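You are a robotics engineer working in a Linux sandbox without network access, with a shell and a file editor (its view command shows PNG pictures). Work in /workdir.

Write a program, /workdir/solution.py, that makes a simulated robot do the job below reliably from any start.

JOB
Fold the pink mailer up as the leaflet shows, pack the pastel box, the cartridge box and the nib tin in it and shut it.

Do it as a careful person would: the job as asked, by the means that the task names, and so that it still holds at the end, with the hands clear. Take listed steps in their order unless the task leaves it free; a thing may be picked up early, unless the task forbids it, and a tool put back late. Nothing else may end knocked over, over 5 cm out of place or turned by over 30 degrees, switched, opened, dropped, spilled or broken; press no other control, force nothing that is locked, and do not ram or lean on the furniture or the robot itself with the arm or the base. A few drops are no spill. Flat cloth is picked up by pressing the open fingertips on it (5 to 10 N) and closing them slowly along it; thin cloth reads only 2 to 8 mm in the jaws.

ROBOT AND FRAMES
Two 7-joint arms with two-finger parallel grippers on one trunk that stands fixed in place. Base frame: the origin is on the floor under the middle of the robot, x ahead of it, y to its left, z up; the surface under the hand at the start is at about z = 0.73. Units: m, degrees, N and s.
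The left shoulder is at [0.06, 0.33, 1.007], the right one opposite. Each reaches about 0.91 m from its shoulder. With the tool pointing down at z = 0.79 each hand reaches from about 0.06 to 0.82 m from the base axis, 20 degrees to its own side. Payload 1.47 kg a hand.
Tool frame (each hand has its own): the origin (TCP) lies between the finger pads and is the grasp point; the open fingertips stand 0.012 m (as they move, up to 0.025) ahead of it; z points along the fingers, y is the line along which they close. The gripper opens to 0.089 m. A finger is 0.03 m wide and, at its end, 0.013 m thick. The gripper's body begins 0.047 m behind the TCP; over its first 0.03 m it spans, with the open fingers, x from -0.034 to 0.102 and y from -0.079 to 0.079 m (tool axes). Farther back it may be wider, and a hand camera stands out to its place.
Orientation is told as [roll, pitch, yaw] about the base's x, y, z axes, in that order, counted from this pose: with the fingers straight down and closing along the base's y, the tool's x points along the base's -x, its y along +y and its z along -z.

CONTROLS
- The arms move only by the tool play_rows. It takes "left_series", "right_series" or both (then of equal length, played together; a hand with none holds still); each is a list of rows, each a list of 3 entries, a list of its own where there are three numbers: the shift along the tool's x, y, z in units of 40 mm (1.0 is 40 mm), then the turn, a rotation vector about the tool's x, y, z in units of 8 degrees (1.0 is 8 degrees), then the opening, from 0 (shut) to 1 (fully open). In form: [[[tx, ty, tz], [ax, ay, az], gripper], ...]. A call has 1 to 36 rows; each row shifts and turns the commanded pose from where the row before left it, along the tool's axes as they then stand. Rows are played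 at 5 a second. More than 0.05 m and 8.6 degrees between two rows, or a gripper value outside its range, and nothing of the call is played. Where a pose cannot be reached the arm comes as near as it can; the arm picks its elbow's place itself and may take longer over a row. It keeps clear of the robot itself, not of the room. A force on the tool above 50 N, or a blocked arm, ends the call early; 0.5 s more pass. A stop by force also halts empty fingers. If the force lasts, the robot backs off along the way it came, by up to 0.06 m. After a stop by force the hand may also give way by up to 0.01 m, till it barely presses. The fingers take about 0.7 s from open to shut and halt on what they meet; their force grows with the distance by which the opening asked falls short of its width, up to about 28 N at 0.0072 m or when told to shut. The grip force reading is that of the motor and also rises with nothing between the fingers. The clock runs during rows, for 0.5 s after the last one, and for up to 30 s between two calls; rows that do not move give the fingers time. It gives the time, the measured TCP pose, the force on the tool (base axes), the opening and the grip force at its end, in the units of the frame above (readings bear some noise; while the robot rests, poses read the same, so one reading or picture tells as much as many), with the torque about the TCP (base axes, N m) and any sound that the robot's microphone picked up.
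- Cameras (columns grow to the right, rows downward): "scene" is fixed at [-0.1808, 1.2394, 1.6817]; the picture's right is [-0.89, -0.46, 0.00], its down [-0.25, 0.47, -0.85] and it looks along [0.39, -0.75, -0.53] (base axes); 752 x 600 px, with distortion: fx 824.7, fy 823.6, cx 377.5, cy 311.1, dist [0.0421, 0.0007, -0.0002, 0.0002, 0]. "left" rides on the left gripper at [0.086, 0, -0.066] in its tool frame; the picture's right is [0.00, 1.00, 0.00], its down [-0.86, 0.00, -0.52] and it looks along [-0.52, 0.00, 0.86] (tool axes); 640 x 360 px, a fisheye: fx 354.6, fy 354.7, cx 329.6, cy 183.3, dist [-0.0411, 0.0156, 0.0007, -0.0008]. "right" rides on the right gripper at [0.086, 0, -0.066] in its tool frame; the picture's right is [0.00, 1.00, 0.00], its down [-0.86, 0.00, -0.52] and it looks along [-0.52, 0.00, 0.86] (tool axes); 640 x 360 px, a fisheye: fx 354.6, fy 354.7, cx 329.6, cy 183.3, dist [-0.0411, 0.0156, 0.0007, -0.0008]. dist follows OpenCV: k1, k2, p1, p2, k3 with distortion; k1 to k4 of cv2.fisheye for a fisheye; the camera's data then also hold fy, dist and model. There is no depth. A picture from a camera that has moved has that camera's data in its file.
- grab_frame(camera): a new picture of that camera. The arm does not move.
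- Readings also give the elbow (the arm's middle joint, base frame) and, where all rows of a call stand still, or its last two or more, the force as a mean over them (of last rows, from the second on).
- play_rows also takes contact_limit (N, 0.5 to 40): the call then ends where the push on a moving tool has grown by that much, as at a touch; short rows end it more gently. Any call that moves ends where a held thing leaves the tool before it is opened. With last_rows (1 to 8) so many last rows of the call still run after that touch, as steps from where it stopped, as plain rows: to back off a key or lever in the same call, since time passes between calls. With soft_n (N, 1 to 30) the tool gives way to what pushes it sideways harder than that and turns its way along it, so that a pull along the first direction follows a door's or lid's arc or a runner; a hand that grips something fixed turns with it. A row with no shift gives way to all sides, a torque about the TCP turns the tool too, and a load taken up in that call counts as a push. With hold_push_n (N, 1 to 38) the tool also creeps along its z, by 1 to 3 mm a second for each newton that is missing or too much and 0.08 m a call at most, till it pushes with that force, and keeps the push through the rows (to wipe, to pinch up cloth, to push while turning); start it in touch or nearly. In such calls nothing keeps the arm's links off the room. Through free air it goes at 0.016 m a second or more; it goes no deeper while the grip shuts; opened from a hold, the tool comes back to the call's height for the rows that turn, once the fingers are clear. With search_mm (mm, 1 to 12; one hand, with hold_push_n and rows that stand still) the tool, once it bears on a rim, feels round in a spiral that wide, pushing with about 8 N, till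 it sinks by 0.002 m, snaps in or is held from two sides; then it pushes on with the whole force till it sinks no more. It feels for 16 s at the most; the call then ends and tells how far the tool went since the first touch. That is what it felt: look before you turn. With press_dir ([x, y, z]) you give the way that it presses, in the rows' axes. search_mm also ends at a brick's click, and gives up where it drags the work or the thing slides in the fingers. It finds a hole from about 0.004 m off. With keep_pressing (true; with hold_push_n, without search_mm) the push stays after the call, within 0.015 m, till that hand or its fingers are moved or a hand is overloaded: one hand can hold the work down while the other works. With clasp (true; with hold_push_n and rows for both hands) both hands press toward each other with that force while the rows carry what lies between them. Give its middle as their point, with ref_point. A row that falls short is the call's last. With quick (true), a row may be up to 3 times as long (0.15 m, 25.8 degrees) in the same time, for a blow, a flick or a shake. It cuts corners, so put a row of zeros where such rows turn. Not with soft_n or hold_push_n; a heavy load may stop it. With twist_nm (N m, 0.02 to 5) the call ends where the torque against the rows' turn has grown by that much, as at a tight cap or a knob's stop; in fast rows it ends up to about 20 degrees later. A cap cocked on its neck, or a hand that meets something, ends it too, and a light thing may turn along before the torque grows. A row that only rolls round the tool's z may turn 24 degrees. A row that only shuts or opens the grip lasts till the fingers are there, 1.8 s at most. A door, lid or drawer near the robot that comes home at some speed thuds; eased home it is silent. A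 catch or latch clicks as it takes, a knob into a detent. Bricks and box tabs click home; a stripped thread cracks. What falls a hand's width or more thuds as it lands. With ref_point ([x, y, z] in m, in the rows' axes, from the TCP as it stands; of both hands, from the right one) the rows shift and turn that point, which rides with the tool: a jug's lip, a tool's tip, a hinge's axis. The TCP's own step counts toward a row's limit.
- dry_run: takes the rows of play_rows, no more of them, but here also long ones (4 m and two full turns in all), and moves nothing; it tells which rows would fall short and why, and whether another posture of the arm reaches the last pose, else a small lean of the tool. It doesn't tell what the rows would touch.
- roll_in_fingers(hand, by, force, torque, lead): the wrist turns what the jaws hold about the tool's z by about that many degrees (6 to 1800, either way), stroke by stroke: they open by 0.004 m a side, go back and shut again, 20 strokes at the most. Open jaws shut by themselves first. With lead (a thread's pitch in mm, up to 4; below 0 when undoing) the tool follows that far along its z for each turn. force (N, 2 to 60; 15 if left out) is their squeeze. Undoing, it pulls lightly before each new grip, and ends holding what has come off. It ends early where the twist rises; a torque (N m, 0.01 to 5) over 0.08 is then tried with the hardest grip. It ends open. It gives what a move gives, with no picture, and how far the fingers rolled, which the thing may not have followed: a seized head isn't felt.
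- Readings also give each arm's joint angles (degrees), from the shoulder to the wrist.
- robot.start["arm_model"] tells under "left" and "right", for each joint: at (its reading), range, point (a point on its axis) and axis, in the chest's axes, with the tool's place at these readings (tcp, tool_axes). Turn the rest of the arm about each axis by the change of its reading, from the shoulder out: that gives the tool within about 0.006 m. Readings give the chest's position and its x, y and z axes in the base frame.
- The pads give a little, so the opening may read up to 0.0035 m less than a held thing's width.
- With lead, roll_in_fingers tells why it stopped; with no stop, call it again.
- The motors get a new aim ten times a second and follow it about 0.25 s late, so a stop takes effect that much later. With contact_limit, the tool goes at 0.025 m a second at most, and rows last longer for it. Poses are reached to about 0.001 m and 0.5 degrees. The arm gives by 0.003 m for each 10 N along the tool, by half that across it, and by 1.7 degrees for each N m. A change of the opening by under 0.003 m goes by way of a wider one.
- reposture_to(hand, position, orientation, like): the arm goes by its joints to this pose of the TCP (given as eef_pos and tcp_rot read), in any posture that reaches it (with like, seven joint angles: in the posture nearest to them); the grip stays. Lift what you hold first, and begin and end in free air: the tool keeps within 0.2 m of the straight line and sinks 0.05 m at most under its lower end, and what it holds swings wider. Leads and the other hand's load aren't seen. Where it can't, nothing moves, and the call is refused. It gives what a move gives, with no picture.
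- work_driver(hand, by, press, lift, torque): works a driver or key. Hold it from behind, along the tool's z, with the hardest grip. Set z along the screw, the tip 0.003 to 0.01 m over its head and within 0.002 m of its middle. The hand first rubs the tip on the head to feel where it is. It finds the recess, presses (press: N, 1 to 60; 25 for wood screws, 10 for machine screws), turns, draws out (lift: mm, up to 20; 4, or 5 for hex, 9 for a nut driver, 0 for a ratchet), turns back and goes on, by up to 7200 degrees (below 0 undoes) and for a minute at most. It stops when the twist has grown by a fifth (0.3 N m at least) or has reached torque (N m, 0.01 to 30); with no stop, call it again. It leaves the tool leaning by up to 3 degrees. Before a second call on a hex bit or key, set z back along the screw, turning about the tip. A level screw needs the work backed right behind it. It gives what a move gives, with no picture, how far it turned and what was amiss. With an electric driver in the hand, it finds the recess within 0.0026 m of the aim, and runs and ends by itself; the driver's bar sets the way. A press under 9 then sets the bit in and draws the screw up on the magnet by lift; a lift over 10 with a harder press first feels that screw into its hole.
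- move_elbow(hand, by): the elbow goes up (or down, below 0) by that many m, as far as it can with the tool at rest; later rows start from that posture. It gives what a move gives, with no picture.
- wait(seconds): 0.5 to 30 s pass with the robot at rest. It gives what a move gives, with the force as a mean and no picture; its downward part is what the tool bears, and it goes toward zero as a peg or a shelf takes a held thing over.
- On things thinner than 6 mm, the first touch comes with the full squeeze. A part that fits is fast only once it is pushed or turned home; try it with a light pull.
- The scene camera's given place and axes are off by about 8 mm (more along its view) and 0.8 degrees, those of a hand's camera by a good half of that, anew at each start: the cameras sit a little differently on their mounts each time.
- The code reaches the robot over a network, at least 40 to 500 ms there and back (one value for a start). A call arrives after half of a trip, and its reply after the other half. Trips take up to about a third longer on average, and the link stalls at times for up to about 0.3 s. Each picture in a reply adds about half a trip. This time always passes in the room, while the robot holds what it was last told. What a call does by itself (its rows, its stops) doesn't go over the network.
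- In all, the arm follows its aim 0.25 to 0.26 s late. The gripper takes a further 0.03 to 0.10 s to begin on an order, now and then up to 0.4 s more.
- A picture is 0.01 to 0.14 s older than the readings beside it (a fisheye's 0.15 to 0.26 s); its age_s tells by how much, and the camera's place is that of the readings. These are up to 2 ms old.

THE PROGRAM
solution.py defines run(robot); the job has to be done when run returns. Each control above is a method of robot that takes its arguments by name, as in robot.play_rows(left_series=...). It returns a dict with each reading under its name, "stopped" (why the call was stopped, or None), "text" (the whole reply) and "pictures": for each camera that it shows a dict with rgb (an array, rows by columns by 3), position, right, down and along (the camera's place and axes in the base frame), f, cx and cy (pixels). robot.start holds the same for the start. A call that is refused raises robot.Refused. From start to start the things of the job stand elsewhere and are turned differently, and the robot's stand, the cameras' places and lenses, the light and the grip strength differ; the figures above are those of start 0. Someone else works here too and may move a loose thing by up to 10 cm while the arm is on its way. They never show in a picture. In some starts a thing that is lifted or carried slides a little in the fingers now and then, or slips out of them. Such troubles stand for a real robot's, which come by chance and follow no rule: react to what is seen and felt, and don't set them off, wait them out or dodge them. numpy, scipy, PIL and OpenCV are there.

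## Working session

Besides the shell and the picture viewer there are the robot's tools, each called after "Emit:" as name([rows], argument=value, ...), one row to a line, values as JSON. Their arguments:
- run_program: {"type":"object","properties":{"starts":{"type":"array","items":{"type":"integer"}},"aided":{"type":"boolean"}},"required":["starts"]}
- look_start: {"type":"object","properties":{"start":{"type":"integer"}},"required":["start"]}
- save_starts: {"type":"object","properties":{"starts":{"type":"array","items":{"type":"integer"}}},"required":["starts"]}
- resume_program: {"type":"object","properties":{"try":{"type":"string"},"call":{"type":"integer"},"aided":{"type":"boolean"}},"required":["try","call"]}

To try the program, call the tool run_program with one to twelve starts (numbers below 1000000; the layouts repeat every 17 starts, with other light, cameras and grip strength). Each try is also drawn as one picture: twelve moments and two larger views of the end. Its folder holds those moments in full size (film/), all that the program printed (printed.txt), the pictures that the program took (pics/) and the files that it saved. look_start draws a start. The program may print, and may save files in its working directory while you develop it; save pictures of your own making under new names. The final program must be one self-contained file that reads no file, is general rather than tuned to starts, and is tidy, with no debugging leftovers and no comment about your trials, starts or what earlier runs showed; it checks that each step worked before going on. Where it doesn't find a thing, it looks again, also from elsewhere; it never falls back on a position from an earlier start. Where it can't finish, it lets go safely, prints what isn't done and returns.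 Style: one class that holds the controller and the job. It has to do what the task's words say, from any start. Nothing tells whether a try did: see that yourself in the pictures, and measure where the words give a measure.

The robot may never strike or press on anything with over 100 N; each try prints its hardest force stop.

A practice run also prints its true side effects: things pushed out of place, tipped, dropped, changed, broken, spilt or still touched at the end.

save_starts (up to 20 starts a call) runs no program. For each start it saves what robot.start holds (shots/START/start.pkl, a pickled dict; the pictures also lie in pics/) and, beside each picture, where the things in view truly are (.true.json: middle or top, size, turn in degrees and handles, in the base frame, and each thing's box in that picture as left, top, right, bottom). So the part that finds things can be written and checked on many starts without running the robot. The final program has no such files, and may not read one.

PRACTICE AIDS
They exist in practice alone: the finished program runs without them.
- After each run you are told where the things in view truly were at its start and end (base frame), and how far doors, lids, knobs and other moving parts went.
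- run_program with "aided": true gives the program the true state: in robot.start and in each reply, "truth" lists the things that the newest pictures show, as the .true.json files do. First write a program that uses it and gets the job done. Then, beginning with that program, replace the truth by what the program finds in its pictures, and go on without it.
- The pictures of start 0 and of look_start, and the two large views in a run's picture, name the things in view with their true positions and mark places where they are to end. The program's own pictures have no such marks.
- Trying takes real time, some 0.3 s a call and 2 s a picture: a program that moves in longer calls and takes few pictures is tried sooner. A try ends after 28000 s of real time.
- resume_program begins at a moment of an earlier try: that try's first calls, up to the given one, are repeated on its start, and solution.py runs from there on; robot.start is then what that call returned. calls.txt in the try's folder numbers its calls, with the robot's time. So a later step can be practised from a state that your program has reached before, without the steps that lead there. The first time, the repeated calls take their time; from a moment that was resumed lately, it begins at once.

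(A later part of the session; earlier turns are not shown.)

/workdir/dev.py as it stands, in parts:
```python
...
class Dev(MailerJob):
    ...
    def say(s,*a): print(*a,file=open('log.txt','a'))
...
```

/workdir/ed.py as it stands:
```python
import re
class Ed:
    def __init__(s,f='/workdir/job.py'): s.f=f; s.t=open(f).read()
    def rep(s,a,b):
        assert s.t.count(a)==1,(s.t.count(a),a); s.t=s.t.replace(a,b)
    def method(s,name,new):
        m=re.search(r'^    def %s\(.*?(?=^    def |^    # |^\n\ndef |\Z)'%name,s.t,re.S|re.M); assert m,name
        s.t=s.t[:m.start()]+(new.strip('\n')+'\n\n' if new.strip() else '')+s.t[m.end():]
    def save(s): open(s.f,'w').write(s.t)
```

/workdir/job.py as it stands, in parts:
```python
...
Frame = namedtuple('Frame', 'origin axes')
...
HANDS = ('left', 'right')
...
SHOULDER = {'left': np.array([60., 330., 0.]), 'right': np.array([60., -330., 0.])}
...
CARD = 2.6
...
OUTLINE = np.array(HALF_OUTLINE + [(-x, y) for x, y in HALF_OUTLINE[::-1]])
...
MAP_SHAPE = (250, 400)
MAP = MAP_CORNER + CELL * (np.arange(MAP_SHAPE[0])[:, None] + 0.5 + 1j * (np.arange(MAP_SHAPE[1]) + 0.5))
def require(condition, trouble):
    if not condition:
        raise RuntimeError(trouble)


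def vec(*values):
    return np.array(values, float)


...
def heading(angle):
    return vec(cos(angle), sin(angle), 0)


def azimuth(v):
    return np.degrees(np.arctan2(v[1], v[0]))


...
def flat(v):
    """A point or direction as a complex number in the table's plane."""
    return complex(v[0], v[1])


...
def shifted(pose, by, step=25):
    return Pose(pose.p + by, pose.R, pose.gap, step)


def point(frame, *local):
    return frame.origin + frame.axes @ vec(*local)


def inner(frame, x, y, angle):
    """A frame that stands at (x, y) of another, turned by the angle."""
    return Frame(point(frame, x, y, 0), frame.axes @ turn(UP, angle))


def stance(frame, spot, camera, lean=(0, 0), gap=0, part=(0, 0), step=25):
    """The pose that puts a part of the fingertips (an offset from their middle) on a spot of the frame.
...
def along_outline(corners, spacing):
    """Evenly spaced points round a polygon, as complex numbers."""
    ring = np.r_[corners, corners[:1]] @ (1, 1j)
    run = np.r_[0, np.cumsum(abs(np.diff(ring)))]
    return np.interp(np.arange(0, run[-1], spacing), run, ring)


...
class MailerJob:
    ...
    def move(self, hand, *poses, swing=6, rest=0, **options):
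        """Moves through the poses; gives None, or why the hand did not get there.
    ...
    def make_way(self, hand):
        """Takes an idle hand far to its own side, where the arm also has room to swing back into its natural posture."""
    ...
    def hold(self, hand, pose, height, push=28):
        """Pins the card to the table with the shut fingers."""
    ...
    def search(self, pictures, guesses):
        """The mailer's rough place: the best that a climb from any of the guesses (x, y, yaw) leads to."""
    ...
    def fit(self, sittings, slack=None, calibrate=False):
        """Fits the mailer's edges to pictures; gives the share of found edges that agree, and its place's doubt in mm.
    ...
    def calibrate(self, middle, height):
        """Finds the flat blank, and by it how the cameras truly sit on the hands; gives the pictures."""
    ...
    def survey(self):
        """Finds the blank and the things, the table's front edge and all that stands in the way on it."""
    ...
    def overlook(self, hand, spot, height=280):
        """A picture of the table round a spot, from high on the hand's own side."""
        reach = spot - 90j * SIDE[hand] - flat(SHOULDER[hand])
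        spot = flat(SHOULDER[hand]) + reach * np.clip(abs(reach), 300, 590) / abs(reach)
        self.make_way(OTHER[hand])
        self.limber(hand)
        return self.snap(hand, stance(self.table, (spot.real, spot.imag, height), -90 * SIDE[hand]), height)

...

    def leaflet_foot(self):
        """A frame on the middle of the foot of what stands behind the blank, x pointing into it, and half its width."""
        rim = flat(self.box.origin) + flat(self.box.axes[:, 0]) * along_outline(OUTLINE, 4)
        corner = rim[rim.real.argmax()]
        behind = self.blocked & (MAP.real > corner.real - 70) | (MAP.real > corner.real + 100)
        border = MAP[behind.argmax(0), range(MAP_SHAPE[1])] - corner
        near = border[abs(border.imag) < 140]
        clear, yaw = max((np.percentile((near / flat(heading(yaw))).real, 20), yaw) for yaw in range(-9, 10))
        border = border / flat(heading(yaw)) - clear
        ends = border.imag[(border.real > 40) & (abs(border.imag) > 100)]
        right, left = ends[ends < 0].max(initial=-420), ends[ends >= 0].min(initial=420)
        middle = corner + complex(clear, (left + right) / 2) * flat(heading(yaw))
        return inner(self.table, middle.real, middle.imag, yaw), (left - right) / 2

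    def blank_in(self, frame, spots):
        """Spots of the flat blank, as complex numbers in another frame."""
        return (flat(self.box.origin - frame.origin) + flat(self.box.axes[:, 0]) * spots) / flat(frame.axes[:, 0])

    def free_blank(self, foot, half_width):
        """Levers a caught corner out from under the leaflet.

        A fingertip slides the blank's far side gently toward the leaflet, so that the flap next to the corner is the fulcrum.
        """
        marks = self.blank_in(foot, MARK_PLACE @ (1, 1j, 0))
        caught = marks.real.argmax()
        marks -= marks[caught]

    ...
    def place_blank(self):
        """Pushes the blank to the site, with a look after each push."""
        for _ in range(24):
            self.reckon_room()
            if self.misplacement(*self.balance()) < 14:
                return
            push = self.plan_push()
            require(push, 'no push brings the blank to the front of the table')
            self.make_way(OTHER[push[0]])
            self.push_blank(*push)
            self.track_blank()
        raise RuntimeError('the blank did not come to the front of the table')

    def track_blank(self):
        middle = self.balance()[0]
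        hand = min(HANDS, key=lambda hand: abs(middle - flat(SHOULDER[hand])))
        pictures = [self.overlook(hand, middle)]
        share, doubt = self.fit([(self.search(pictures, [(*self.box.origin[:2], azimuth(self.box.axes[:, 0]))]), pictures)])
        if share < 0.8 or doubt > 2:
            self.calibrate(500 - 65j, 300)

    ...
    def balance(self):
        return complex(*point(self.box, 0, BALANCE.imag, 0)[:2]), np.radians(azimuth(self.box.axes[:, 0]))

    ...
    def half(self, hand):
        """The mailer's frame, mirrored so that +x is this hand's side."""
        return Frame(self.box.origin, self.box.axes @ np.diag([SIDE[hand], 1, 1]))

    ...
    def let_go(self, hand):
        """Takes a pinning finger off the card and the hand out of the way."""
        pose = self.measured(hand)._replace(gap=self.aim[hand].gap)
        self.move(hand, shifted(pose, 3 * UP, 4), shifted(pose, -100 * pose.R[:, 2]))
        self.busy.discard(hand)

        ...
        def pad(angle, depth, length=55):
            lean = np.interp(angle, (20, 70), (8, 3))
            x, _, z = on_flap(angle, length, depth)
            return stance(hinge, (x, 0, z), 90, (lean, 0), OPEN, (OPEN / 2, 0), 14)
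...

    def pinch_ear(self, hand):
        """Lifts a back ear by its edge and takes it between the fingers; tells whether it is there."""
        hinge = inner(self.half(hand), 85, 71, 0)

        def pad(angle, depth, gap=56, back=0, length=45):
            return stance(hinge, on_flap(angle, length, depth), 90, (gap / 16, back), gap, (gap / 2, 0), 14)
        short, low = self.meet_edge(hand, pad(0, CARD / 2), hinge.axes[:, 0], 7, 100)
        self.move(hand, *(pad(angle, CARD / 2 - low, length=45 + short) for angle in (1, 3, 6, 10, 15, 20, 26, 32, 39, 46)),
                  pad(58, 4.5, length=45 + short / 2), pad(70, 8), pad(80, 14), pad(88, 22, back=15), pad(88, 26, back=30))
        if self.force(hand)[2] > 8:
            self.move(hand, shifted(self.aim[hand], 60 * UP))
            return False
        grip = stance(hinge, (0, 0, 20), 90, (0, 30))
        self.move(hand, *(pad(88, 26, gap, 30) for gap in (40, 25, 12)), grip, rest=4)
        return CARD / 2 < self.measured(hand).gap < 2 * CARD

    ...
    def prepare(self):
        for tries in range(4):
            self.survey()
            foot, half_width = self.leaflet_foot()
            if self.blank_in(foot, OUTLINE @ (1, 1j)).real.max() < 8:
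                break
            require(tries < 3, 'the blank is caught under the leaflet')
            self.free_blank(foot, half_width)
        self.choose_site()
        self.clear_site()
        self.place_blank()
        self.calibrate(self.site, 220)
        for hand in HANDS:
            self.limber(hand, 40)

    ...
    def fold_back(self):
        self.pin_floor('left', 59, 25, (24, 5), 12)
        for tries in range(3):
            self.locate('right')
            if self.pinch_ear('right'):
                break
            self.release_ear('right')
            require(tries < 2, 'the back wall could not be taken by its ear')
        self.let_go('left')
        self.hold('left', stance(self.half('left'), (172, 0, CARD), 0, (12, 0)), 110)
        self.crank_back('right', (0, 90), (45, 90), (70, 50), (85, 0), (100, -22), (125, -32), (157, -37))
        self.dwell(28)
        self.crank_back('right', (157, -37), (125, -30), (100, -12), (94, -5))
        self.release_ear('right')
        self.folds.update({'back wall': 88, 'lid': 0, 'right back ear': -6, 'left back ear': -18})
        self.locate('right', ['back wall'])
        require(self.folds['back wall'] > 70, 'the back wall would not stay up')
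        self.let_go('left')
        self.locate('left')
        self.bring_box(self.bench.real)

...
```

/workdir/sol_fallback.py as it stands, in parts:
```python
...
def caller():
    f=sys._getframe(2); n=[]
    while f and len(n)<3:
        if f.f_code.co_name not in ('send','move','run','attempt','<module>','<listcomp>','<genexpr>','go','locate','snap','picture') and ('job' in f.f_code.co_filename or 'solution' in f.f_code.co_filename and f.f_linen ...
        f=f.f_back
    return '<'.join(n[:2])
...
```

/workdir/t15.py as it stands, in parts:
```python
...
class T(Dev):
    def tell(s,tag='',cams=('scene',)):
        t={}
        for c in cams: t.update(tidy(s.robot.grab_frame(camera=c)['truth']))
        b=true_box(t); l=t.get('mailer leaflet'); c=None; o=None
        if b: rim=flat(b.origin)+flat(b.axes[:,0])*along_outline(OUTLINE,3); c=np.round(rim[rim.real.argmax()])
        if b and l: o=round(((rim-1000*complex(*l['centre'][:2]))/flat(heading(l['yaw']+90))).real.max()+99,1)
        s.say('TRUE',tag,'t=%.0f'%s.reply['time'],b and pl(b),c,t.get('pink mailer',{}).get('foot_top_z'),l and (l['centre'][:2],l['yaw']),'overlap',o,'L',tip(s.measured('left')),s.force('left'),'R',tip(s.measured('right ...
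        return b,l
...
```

```bash
cd /workdir && for r in 125_start16 126_start16 127_start16 127_start3; do echo == $r; grep "^TRUE" runs/$r/log.txt | cut -c1-215 | head -14; done
```

```text
== 125_start16
TRUE elbow [19.9, -26.3, 4.5, 153.0, 11.9, 24.7, 145.1] [-0.0192, 0.3573, 1.2914] -> [19.9, -26.3, 4.5, 153.0, 11.9, 24.7, 145.1] [-0.0192, 0.3573, 1.2914] [0. 0. 0.] 10.3 time: 10.3
TRUE elbow [2.9, -25.6, -16.2, 131.3, -7.2, 73.3, 80.1] [-0.0195, -0.3483, 1.2908] -> [2.9, -25.6, -16.2, 131.3, -7.2, 73.3, 80.1] [-0.0195, -0.3483, 1.2908] [0. 0. 0.] 11.6 time: 11.6
TRUE start t=12 [ 562. -202.   47.] [0.73, 0.736] None ov None L [449.7 149.7 959.8] [-0.8  0.1  0. ] R [ 398.7 -430.2 1010.7] [0.3 0.7 0.3]
== 126_start16
TRUE start t=9 [ 561. -198.   47.] [0.73, 0.735] None ov 16.5 L [449.6 149.8 960.1] [ 0.1 -0.1  0.1] R [ 398.3 -430.3 1010.7] [-0.  -0.1 -0. ]
TRUE over t=14 [ 562.8 -204.8   47.4] [0.73, 0.735] ([0.81, -0.188, 0.863], -91.0, 0) ov 17.4 L [449.6 149.9 960.1] [ 0.2 -0.4  0. ] R [690.7 -84.2 778.1] [-0.4  0.8  0.8]
TRUE landed t=18 [ 565.  -209.    47.7] [0.73, 0.735] ([0.811, -0.189, 0.863], -90.0, 0) ov 19.0 L [449.5 149.8 960.1] [-0.1  0.1 -0.1] R [699.2 -86.9 738. ] [-1.5  0.1  4. ]
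TRUE press 15 t=22 [ 568.6 -210.    47.7] [0.73, 0.735] ([0.813, -0.19, 0.863], -91.0, 0) ov 22.7 L [449.2 149.9 960.3] [-0.1 -0.1  0.4] R [700.8 -85.4 737.6] [-4.2  0.5 13.1]
TRUE press 28 t=30 [ 572.5 -199.8   44.2] [0.73, 0.735] ([0.818, -0.19, 0.863], -92.0, 0) ov 33.6 L [449.1 150.1 960.2] [ 0.1  0.1 -0.1] R [702.8 -84.5 736.6] [-6.5 -0.1 22.8]
TRUE press 42 t=33 [ 574.3 -195.2   43. ] [0.73, 0.735] ([0.821, -0.189, 0.863], -92.0, 0) ov 37.7 L [449.4 150.  960. ] [-0.   0.2  0.4] R [703.3 -85.7 737.9] [-8.1 -1.2 26.8]
TRUE dwelt t=39 [ 578.  -195.9   42.3] [0.73, 0.735] ([0.825, -0.19, 0.863], -93.0, 0) ov 42.7 L [449.5 150.  960. ] [-0. -0.  0.] R [702.8 -85.3 737.5] [-2.5  0.1  6.9]
TRUE dragged t=43 [ 580.  -196.    42.3] [0.73, 0.735] ([0.826, -0.19, 0.863], -93.0, 0) ov 44.7 L [449.4 150.  960. ] [-0.1  0.1  0. ] R [688.3 -84.9 737.5] [-2.2 -0.4  6.2]
TRUE off t=46 [ 580.1 -196.7   42.4] [0.73, 0.735] ([0.827, -0.19, 0.863], -93.0, 0) ov 44.5 L [449.9 150.1 959.9] [ 0.2 -0.3  0. ] R [662.6 -95.6 830.3] [-0.5  0.3 -0.6]
TRUE later t=55 [ 579.9 -198.6   42.7] [0.73, 0.735] ([0.827, -0.19, 0.863], -93.0, 0) ov 43.9 L [449.9 150.1 959.9] [-0.  -0.1  0.1] R [662.5 -95.6 830.2] [0.  0.1 0. ]
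== 127_start16
TRUE foot [714.  -93.9   0. ] 20.9
TRUE  t=54 [ 567.4 -225.4   46.8] (737-107j) [0.73, 0.734] ([0.814, -0.192], -89.0) L [696.5 -28.1 737.7] [-1.5  0.7  4. ] R [ 698.4 -261.4  738.6] [ 0.6 -1.7  5.9]
TRUE  t=68 [ 563.7 -220.6   46.3] (735-104j) [0.73, 0.735] ([0.809, -0.188], -91.0) L [698.5 -29.8 737.6] [-4.4  5.1 12.3] R [ 704.1 -250.3  737.8] [-3.3 -6.8 13.6]
TRUE  t=82 [ 565.6 -205.7   44.9] (739-93j) [0.73, 0.735] ([0.813, -0.174], -90.0) L [702.  -32.6 737.7] [-3.3  6.3 13.2] R [ 708.4 -235.8  738.1] [-1.3 -7.9 14. ]
TRUE  t=96 [ 565.4 -201.8   45.9] (737-86j) [0.73, 0.735] ([0.812, -0.163], -89.0) L [707.3 -35.4 738. ] [-0.2  6.9 14.3] R [ 710.1 -221.8  738.1] [ -0.2 -10.3  15.8]
TRUE  t=111 [ 570.6 -208.2   47.9] (738-87j) [0.73, 0.734] ([0.815, -0.161], -89.0) L [710.  -40.2 738.4] [-0.6  7.1 15.9] R [ 707.7 -199.5  740.8] [-2.5 -5.5 16.1]
TRUE  t=126 [ 583.  -227.2   52.1] (741-94j) [0.73, 0.734] ([0.823, -0.162], -86.0) L [709.3 -47.8 737.9] [0.3 3.1 6.4] R [ 709.8 -179.3  741.1] [-1.1  0.6  6.4]
TRUE  t=141 [ 596.  -235.3   52.2] (754-102j) [0.73, 0.734] ([0.836, -0.168], -85.0) L [709.4 -49.4 737.9] [-0.5  6.5 13. ] R [ 709.  -163.4  742.1] [-3.9 -1.1 11.3]
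TRUE  t=156 [ 599.1 -237.9   48.8] (765-114j) [0.73, 0.735] ([0.842, -0.182], -87.0) L [706.3 -55.  738. ] [-2.5  1.   6.4] R [ 708.7 -146.6  742. ] [-4.7 -0.5 10.1]
TRUE  t=171 [ 607.6 -226.4   45. ] (781-114j) [0.73, 0.735] ([0.854, -0.185], -90.0) L [709.  -60.4 738.2] [-1.9  7.1 12.3] R [ 708.1 -133.2  741.6] [-6.3 -3.8 12.5]
TRUE end t=186 [ 608. -229.   46.] (780-113j) [0.73, 0.735] None L [ 401.8  429.1 1008.1] [ 0.2 -0.4  0.1] R [ 401.5 -430.7 1007.9] [-0.6 -0.4 -0.2]
== 127_start3
TRUE foot [ 748.2 -198.3   -3. ] 28.7
TRUE  t=47 [607.1 -76.5 131.1] (773-202j) [0.73, 0.735] ([0.848, -0.216], -92.0) L [739.4 -45.6 738. ] [-0.2  1.4  4.5] R [ 727.8 -284.9  737.9] [ 0.  -1.   2.9]
TRUE  t=59 [605.3 -81.  132.4] (774-203j) [0.73, 0.735] ([0.848, -0.218], -91.0) L [746.7 -58.5 737.9] [-2.5  5.6 11.7] R [ 730.2 -282.9  737.9] [-3.9 -4.7 11.3]
TRUE  t=69 [605.  -99.  136.1] (781-210j) [0.732, 0.737] ([0.855, -0.226], -90.0) L [750.1 -73.8 738. ] [ 1.1  5.7 12.7] R [ 734.8 -278.8  737.8] [-4.  -6.4 14.3]
TRUE  t=80 [ 590.  -111.7  143.6] (779-198j) [0.731, 0.737] ([0.856, -0.219], -90.0) L [749.8 -88.9 738. ] [ 0.8  7.2 14.8] R [ 740.  -275.1  738.1] [-0.3 -9.4 15.4]
TRUE  t=92 [ 598.2 -135.   144.1] (788-220j) [0.73, 0.735] ([0.865, -0.236], -85.0) L [ 747.  -102.1  737.9] [-0.1  0.6  4.3] R [ 741.4 -256.3  742.2] [ 0.3  0.2 -0.2]
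TRUE  t=103 [ 602.7 -153.   146.9] (796-229j) [0.73, 0.735] ([0.874, -0.244], -82.0) L [ 749.4 -113.8  738. ] [ 1.5  4.4 11.1] R [ 741.2 -253.4  741.8] [-3.3 -0.7 11.3]
TRUE  t=113 [ 607.4 -183.6  152.4] (807-240j) [0.73, 0.735] ([0.887, -0.249], -75.0) L [ 748.3 -131.8  738.2] [ 3.1  2.6 12.1] R [ 740.8 -245.6  741.7] [-6.2 -0.8 12.7]
TRUE  t=124 [ 612.1 -193.2  153.4] (813-247j) [0.73, 0.734] ([0.892, -0.249], -72.0) L [ 744.8 -140.4  739.8] [1.  0.2 6.2] R [ 740.8 -239.6  741.6] [-5.  -0.4  9.8]
TRUE  t=134 [ 614.7 -203.5  152.6] (815-260j) [0.73, 0.734] ([0.893, -0.261], -72.0) L [ 745.9 -155.4  740.6] [ 1.5  3.1 10.7] R [ 740.3 -235.3  742. ] [-4.1 -0.3 10.7]
TRUE end t=154 [ 619. -205.  152.] (818-263j) [0.73, 0.735] None L [ 400.1  429.5 1008.6] [-0.5  0.2  0. ] R [ 401.3 -430.5 1009.2] [-0.8 -0.5 -0.2]
```

View /workdir/runs/147_start3/film.png

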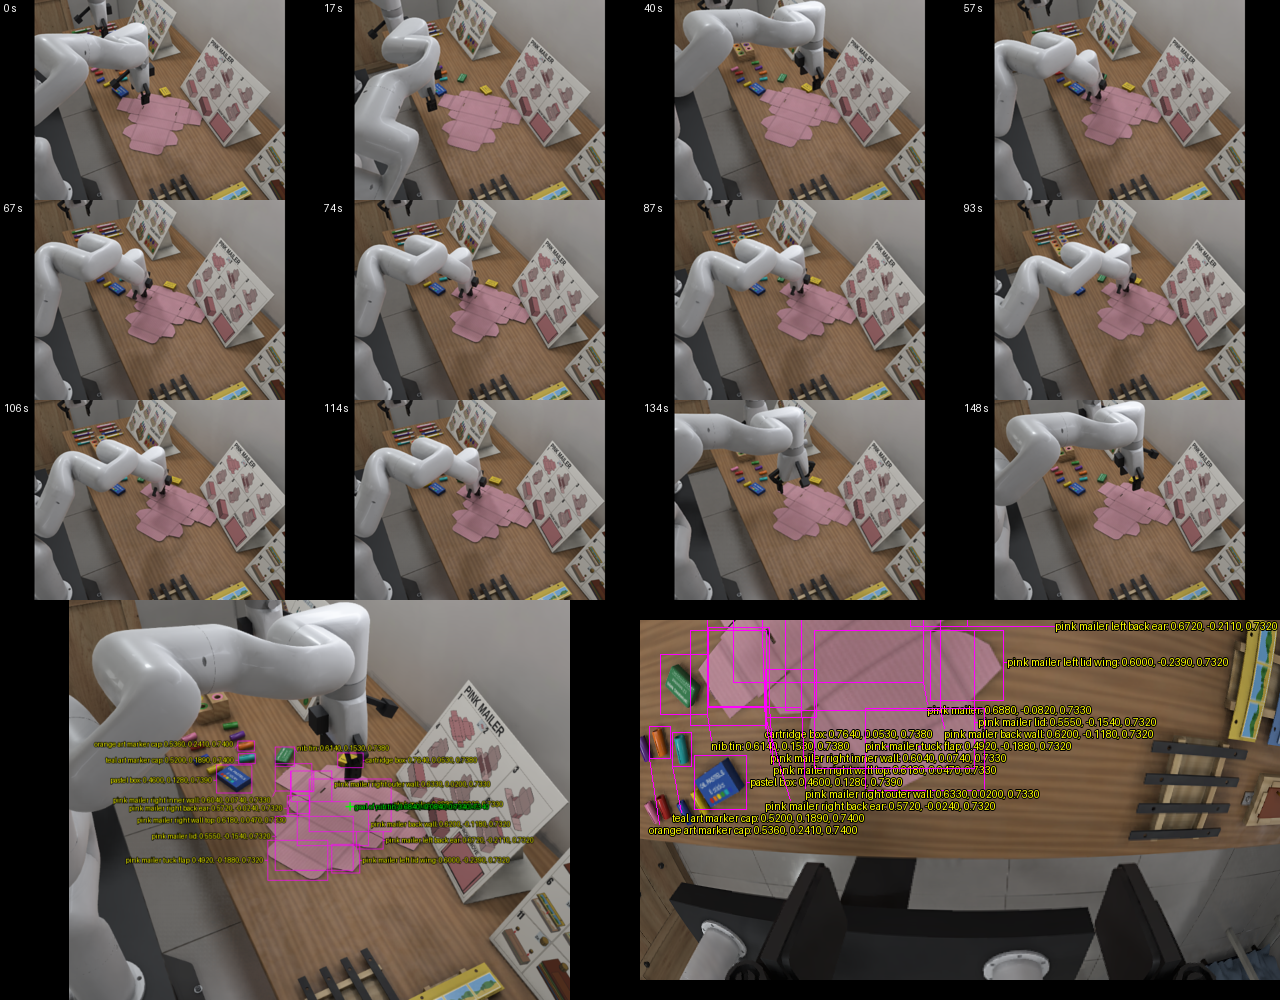

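```bash
cd /workdir && cp job.py job_v13.py && cat > /tmp/e1.py <<'EOF'
from ed import *
e=Ed()
e.method('leaflet_foot','''    def overlap(self):
        """How far the blank reaches in under what stands behind it."""
        rim = flat(self.box.origin) + flat(self.box.axes[:, 0]) * along_outline(OUTLINE, 4)
        corner = rim[rim.real.argmax()]
        behind = self.blocked & (MAP.real > corner.real - 70) | (MAP.real > corner.real + 100)
        border = (MAP[behind.argmax(0), range(MAP_SHAPE[1])] - corner)[abs(MAP.imag[0] - corner.imag) < 140]
        return -max(np.percentile((border / flat(heading(yaw))).real, 20) for yaw in range(-9, 10))
''')
e.method('blank_in','')
e.method('free_blank','''    def free_blank(self):
        """Lifts the blank by an ear, so that it slopes down to its caught corner, and draws that out from under the leaflet."""
        side = 'right' if self.box.axes[1, 0] < 0 else 'left'
        pin = Frame(point(self.half(side), -55, 30, CARD), np.eye(3))
        self.make_way('right')
        self.hold('left', stance(pin, (0, 0, 0), 120, 24 * heading(120)[:2], 4, 15 * heading(120)[:2]), 110)
        for _ in range(3):
            self.track_blank('right')
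            ear = inner(self.half(side), 85, 71, 0)
            if self.pinch_ear('right', Frame(ear.origin, ear.axes * (1, np.sign(ear.axes[0, 1]), 1)), 15):
                break
        self.let_go('left')
        self.make_way('left')
        grip = self.aim['right']
        self.move('right', shifted(grip, vec(-5, 0, 30), 4))
        for k in range(1, 11):
            self.move('right', shifted(grip, vec(-5 - 3 * k, 0, 30), 0.2))
        self.move('right', shifted(grip, vec(-35, 0, 0), 4))
        loose = self.aim['right']._replace(gap=40)
        self.move('right', loose, loose, loose, shifted(loose, -80 * loose.R[:, 2]))
''')
e.method('track_blank','''    def track_blank(self, hand=None):
        middle = self.balance()[0]
        pictures = [self.overlook(hand or min(HANDS, key=lambda hand: abs(middle - flat(SHOULDER[hand]))), middle)]
        share, doubt = self.fit([(self.search(pictures, [(*self.box.origin[:2], azimuth(self.box.axes[:, 0]))]), pictures)])
        if (share < 0.8 or doubt > 2) and not self.busy:
            self.calibrate(500 - 65j, 300)
''')
e.rep('''            foot, half_width = self.leaflet_foot()
            if self.blank_in(foot, OUTLINE @ (1, 1j)).real.max() < 8:
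                break
            require(tries < 3, 'the blank is caught under the leaflet')
            self.free_blank(foot, half_width)
''','''            if self.overlap() < 8:
                break
            require(tries < 3, 'the blank is caught under the leaflet')
            self.free_blank()
''')
e.rep('''    def pinch_ear(self, hand):
        """Lifts a back ear by its edge and takes it between the fingers; tells whether it is there."""
        hinge = inner(self.half(hand), 85, 71, 0)

''','''    def pinch_ear(self, hand, hinge, lean):
        """Lifts a back ear by its edge and takes it between the fingers; tells whether it is there."""
''')
e.rep("pad(88, 22, back=15), pad(88, 26, back=30))","pad(88, 22, back=lean / 2), pad(88, 26, back=lean))")
e.rep('''        grip = stance(hinge, (0, 0, 20), 90, (0, 30))
        self.move(hand, *(pad(88, 26, gap, 30) for gap in (40, 25, 12)), grip, rest=4)''','''        self.move(hand, *(pad(88, 26, gap, lean) for gap in (40, 25, 12)), stance(hinge, (0, 0, 20), 90, (0, lean)), rest=4)''')
e.rep("if self.pinch_ear('right'):","if self.pinch_ear('right', inner(self.box, 85, 71, 0), 30):")
e.save()
EOF
PYTHONPATH=/workdir python /tmp/e1.py
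cat > t16.py <<'EOF'
from t15 import *
class U(T):
    on=False
    def send(s,h,*a,**kw):
        t=super().send(h,*a,**kw)
        if s.on and h=='right' and caller().split('<')[0].split(':')[0] in ('free_blank','pinch_ear'): s.tell()
        return t
    def test(s):
        s.survey(); s.say('TRUE overlap',s.overlap())
        s.on=True
        s.free_blank()
        s.on=False
        s.tell('after',('scene','left','right'))
        s.survey(); s.say('TRUE overlap',s.overlap())
        s.tell('end',('scene','left','right'))
EOF
```

```text
(no output)
```

Emit:
run_program(starts=[3,5,16], aided=true)

```text
start 3: the program ran to its end; ended at 228 s after 120 calls; force stops 4, the hardest at 50 N; side effects: none; picture: runs/148_start3/film.png
truly, at the start (base frame, m): pink mailer middle [0.592, -0.103, 0.732], turned 139.0 degrees; pastel box middle [0.47, 0.104, 0.739], turned -73.0 degrees; pink mailer inside top [0.59, -0.106, 0.734], turned 139.0 degrees; cartridge box middle [0.673, -0.003, 0.738], turned 89.0 degrees; nib tin middle [0.614, 0.153, 0.738], turned 45.0 degrees; pink mailer lid middle [0.493, -0.218, 0.732], turned to 0.0 degrees (shut 90.0, open 0.0); pink mailer right lid wing middle [0.42, -0.154, 0.732], turned to 0.2 degrees (shut 90.0, open 0.0); pink mailer tuck flap middle [0.446, -0.272, 0.732], turned to 0.1 degrees (shut 90.0, open 0.0); pink mailer back wall middle [0.542, -0.161, 0.732], turned to 0.8 degrees (shut 90.0, open 0.0); pink mailer right back ear middle [0.463, -0.091, 0.732], turned to 0.1 degrees (shut 90.0, open 0.0); pink mailer left lid wing middle [0.566, -0.281, 0.732], turned to 0.3 degrees (shut 90.0, open 0.0); pink mailer left back ear middle [0.623, -0.23, 0.732], turned to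 0.2 degrees (shut 90.0, open 0.0); yellow art marker cap middle [0.428, 0.186, 0.74], turned 102.0 degrees; blue art marker cap middle [0.407, 0.236, 0.74], turned 102.0 degrees; pink mailer right outer wall middle [0.505, -0.027, 0.733], turned to -0.1 degrees (shut 90.0, open 0.0); teal art marker cap middle [0.52, 0.189, 0.74], turned 82.0 degrees
truly, at the end (base frame, m): pink mailer middle [0.604, -0.046, 0.732], turned 129.0 degrees; pastel box middle [0.448, 0.145, 0.739], turned -59.0 degrees; pink mailer inside top [0.601, -0.048, 0.734], turned 129.0 degrees; cartridge box middle [0.708, 0.03, 0.738], turned 120.0 degrees; nib tin middle [0.614, 0.153, 0.738], turned 45.0 degrees; pink mailer right front ear middle [0.596, 0.084, 0.734], turned to 0.0 degrees (shut 90.0, open 0.0); pink mailer left lid wing middle [0.546, -0.216, 0.732], turned to 0.4 degrees (shut 90.0, open 0.0); teal art marker cap middle [0.52, 0.189, 0.74], turned 82.0 degrees; pink mailer right wall top middle [0.512, 0.069, 0.732], turned to -0.0 degrees (shut 90.0, open 0.0); pink mailer right outer wall middle [0.531, 0.045, 0.732], turned to -0.1 degrees (shut 90.0, open 0.0); pink mailer left back ear middle [0.612, -0.176, 0.732], turned to 0.3 degrees (shut 90.0, open 0.0); pink mailer right inner wall middle [0.493, 0.092, 0.732], turned to -0.0 degrees (shut 90.0, open 0.0); orange art marker cap middle [0.536, 0.241, 0.74], turned 89.0 degrees; pink mailer lid middle [0.486, -0.141, 0.731], turned to 0.1 degrees (shut 90.0, open 0.0); pink mailer front wall middle [0.663, 0.002, 0.734], turned to -0.4 degrees (shut 90.0, open 0.0); pink mailer left outer wall middle [0.676, -0.136, 0.732], turned to -0.0 degrees (shut 90.0, open 0.0)
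truly, parts that move: pink mailer lid turns from 90 (shut) to 0 (open) degrees: 0 at the start, -0.2 to 0.2 on the way, 0.1 at the end; pink mailer right lid wing turns from 90 (shut) to 0 (open) degrees: 0.2 at the start, 0.2 to 0.6 on the way, 0.5 at the end; pink mailer tuck flap turns from 90 (shut) to 0 (open) degrees: 0.1 at the start, 0.1 to 0.2 on the way, 0.2 at the end; pink mailer back wall turns from 90 (shut) to 0 (open) degrees: 0.8 at the start, 0.2 to 1.1 on the way, 1 at the end; pink mailer right back ear turns from 90 (shut) to 0 (open) degrees: 0.1 at the start, 0.1 to 0.8 on the way, 0.7 at the end; pink mailer left lid wing turns from 90 (shut) to 0 (open) degrees: 0.3 at the start, 0.3 to 0.5 on the way, 0.4 at the end; pink mailer left back ear turns from 90 (shut) to 0 (open) degrees: 0.2 at the start, 0 to 1.3 on the way, 0.3 at the end; pink mailer right outer wall turns from 90 (shut) to 0 (open) degrees: -0.1 at the start, -0.2 to 0.4 on the way, -0.1 at the end

start 5: the program ran to its end; ended at 175 s after 88 calls; force stops 4, the hardest at 50 N; side effects: none; picture: runs/148_start5/film.png
truly, at the start (base frame, m): pink mailer middle [0.637, -0.206, 0.733], turned -112.0 degrees; pastel box middle [0.519, 0.044, 0.739], turned 146.0 degrees; pink mailer inside top [0.641, -0.208, 0.734], turned -112.0 degrees; cartridge box middle [0.692, 0.157, 0.738], turned 72.0 degrees; nib tin middle [0.61, 0.038, 0.738], turned 89.0 degrees; yellow art marker cap middle [0.528, 0.236, 0.74], turned 102.0 degrees; blue art marker cap middle [0.507, 0.286, 0.74], turned 102.0 degrees; pink mailer right front ear middle [0.527, -0.276, 0.732], turned to 1.0 degrees (shut 90.0, open 0.0); red art marker cap middle [0.517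, 0.347, 0.74], turned 87.0 degrees; teal art marker cap middle [0.62, 0.239, 0.74], turned 82.0 degrees; pink mailer front wall middle [0.566, -0.178, 0.733], turned to 0.1 degrees (shut 90.0, open 0.0); pink art marker cap middle [0.506, 0.392, 0.74], turned 103.0 degrees; orange art marker cap middle [0.636, 0.291, 0.74], turned 89.0 degrees; pink mailer right outer wall middle [0.593, -0.314, 0.732], turned to 0.9 degrees (shut 90.0, open 0.0); pink mailer right wall top middle [0.581, -0.342, 0.732], turned to 0.1 degrees (shut 90.0, open 0.0); pink mailer right inner wall middle [0.57, -0.37, 0.732], turned to 0.1 degrees (shut 90.0, open 0.0)
truly, at the end (base frame, m): pink mailer middle [0.607, -0.239, 0.733], turned -112.0 degrees; pastel box middle [0.519, 0.044, 0.739], turned 146.0 degrees; pink mailer inside top [0.611, -0.24, 0.734], turned -112.0 degrees; cartridge box middle [0.692, 0.157, 0.738], turned 72.0 degrees; nib tin middle [0.61, 0.038, 0.738], turned 89.0 degrees; pink mailer front wall middle [0.536, -0.211, 0.733], turned to 0.2 degrees (shut 90.0, open 0.0); pink mailer right front ear middle [0.499, -0.31, 0.731], turned to 1.0 degrees (shut 90.0, open 0.0); pink mailer right back ear middle [0.64, -0.359, 0.746], turned to 44.5 degrees (shut 90.0, open 0.0); pink mailer right outer wall middle [0.565, -0.346, 0.731], turned to 0.9 degrees (shut 90.0, open 0.0); pink mailer back wall middle [0.679, -0.267, 0.733], turned to -0.0 degrees (shut 90.0, open 0.0); yellow art marker cap middle [0.528, 0.236, 0.74], turned 102.0 degrees; pink mailer left front ear middle [0.576, -0.112, 0.734], turned to -0.2 degrees (shut 90.0, open 0.0); teal art marker cap middle [0.62, 0.239, 0.74], turned 82.0 degrees; pink mailer left outer wall middle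 [0.65, -0.131, 0.734], turned to -0.5 degrees (shut 90.0, open 0.0); pink mailer right wall top middle [0.553, -0.375, 0.731], turned to 0.2 degrees (shut 90.0, open 0.0); pink mailer left back ear middle [0.716, -0.167, 0.734], turned to -0.1 degrees (shut 90.0, open 0.0)
truly, parts that move: pink mailer right front ear turns from 90 (shut) to 0 (open) degrees: 1 at the start, 0.8 to 1.1 on the way, 1 at the end; pink mailer front wall turns from 90 (shut) to 0 (open) degrees: 0.1 at the start, 0.1 to 0.6 on the way, 0.2 at the end; pink mailer right outer wall turns from 90 (shut) to 0 (open) degrees: 0.9 at the start, -0.5 to 1.2 on the way, 0.9 at the end; pink mailer right wall top turns from 90 (shut) to 0 (open) degrees: 0.1 at the start, -0.2 to 0.4 on the way, 0.2 at the end; pink mailer right inner wall turns from 90 (shut) to 0 (open) degrees: 0.1 at the start, -0.3 to 0.3 on the way, 0.3 at the end; pink mailer left front ear turns from 90 (shut) to 0 (open) degrees: -0.1 at the start, -0.2 to 0.3 on the way, -0.2 at the end; pink mailer right back ear turns from 90 (shut) to 0 (open) degrees: 1.1 at the start, 0.7 to 90.2 on the way, 44.5 at the end; pink mailer back wall turns from 90 (shut) to 0 (open) degrees: -0.1 at the start, -1.2 to 1.9 on the way, -0 at the end

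start 16: the program ran to its end; ended at 248 s after 108 calls; force stops 0; side effects: none; picture: runs/148_start16/film.png
truly, at the start (base frame, m): pink mailer middle [0.555, -0.184, 0.733], turned 45.0 degrees; pastel box middle [0.329, 0.118, 0.739], turned 135.0 degrees; pink mailer inside top [0.552, -0.181, 0.734], turned 45.0 degrees; cartridge box middle [0.324, -0.17, 0.738], turned 38.0 degrees; nib tin middle [0.509, 0.168, 0.738], turned 154.0 degrees; pink mailer left wall top middle [0.452, -0.288, 0.733], turned to -0.1 degrees (shut 90.0, open 0.0); pink mailer left inner wall middle [0.43, -0.31, 0.733], turned to 0.2 degrees (shut 90.0, open 0.0); pink mailer left outer wall middle [0.473, -0.266, 0.733], turned to -0.1 degrees (shut 90.0, open 0.0); pink mailer left front ear middle [0.534, -0.312, 0.735], turned to -0.1 degrees (shut 90.0, open 0.0); teal art marker cap middle [0.42, 0.239, 0.74], turned 82.0 degrees; pink mailer left back ear middle [0.427, -0.207, 0.732], turned to 0.4 degrees (shut 90.0, open 0.0); yellow art marker cap middle [0.328, 0.236, 0.74], turned 102.0 degrees; orange art marker cap middle [0.436, 0.291, 0.74], turned 89.0 degrees; pink mailer front wall middle [0.609, -0.237, 0.735], turned to -0.1 degrees (shut 90.0, open 0.0); pink mailer left lid wing middle [0.379, -0.146, 0.732], turned to 0.6 degrees (shut 90.0, open 0.0); album spacer middle [0.414, -0.495, 0.747], turned -90.0 degrees
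truly, at the end (base frame, m): pink mailer middle [0.593, -0.254, 0.733], turned 45.0 degrees; pastel box middle [0.329, 0.118, 0.739], turned 135.0 degrees; pink mailer inside top [0.59, -0.251, 0.734], turned 45.0 degrees; cartridge box middle [0.315, -0.177, 0.738], turned 34.0 degrees; nib tin middle [0.509, 0.168, 0.738], turned 154.0 degrees; pink mailer back wall middle [0.538, -0.2, 0.732], turned to 1.0 degrees (shut 90.0, open 0.0); pink mailer left back ear middle [0.469, -0.272, 0.746], turned to 43.4 degrees (shut 90.0, open 0.0); pink mailer front wall middle [0.646, -0.308, 0.734], turned to -0.5 degrees (shut 90.0, open 0.0); pink mailer left outer wall middle [0.51, -0.336, 0.733], turned to -0.1 degrees (shut 90.0, open 0.0); pink mailer right outer wall middle [0.675, -0.172, 0.733], turned to -0.0 degrees (shut 90.0, open 0.0); pink mailer right back ear middle [0.615, -0.126, 0.732], turned to 0.5 degrees (shut 90.0, open 0.0); pink mailer lid middle [0.486, -0.147, 0.731], turned to 0.1 degrees (shut 90.0, open 0.0); pink mailer left front ear middle [0.57, -0.382, 0.734], turned to -0.1 degrees (shut 90.0, open 0.0); pink mailer right front ear middle [0.721, -0.232, 0.733], turned to -1.7 degrees (shut 90.0, open 0.0); pink mailer right wall top middle [0.697, -0.15, 0.733], turned to 0.5 degrees (shut 90.0, open 0.0); pink mailer left wall top middle [0.489, -0.358, 0.732], turned to 0.0 degrees (shut 90.0, open 0.0)
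truly, parts that move: pink mailer left wall top turns from 90 (shut) to 0 (open) degrees: -0.1 at the start, -0.1 to -0 on the way, 0 at the end; pink mailer left inner wall turns from 90 (shut) to 0 (open) degrees: 0.2 at the start, 0.1 to 0.2 on the way, 0.1 at the end; pink mailer left outer wall turns from 90 (shut) to 0 (open) degrees: -0.1 at the start, -0.3 to 0.3 on the way, -0.1 at the end; pink mailer left front ear turns from 90 (shut) to 0 (open) degrees: -0.1 at the start, -0.1 to -0.1 on the way, -0.1 at the end; pink mailer left back ear turns from 90 (shut) to 0 (open) degrees: 0.4 at the start, -0 to 81.1 on the way, 43.4 at the end; pink mailer front wall turns from 90 (shut) to 0 (open) degrees: -0.1 at the start, -0.5 to -0 on the way, -0.5 at the end; pink mailer left lid wing turns from 90 (shut) to 0 (open) degrees: 0.6 at the start, 0.4 to 0.7 on the way, 0.6 at the end; pink mailer back wall turns from 90 (shut) to 0 (open) degrees: 1 at the start, 0.6 to 1.1 on the way, 1 at the end
```

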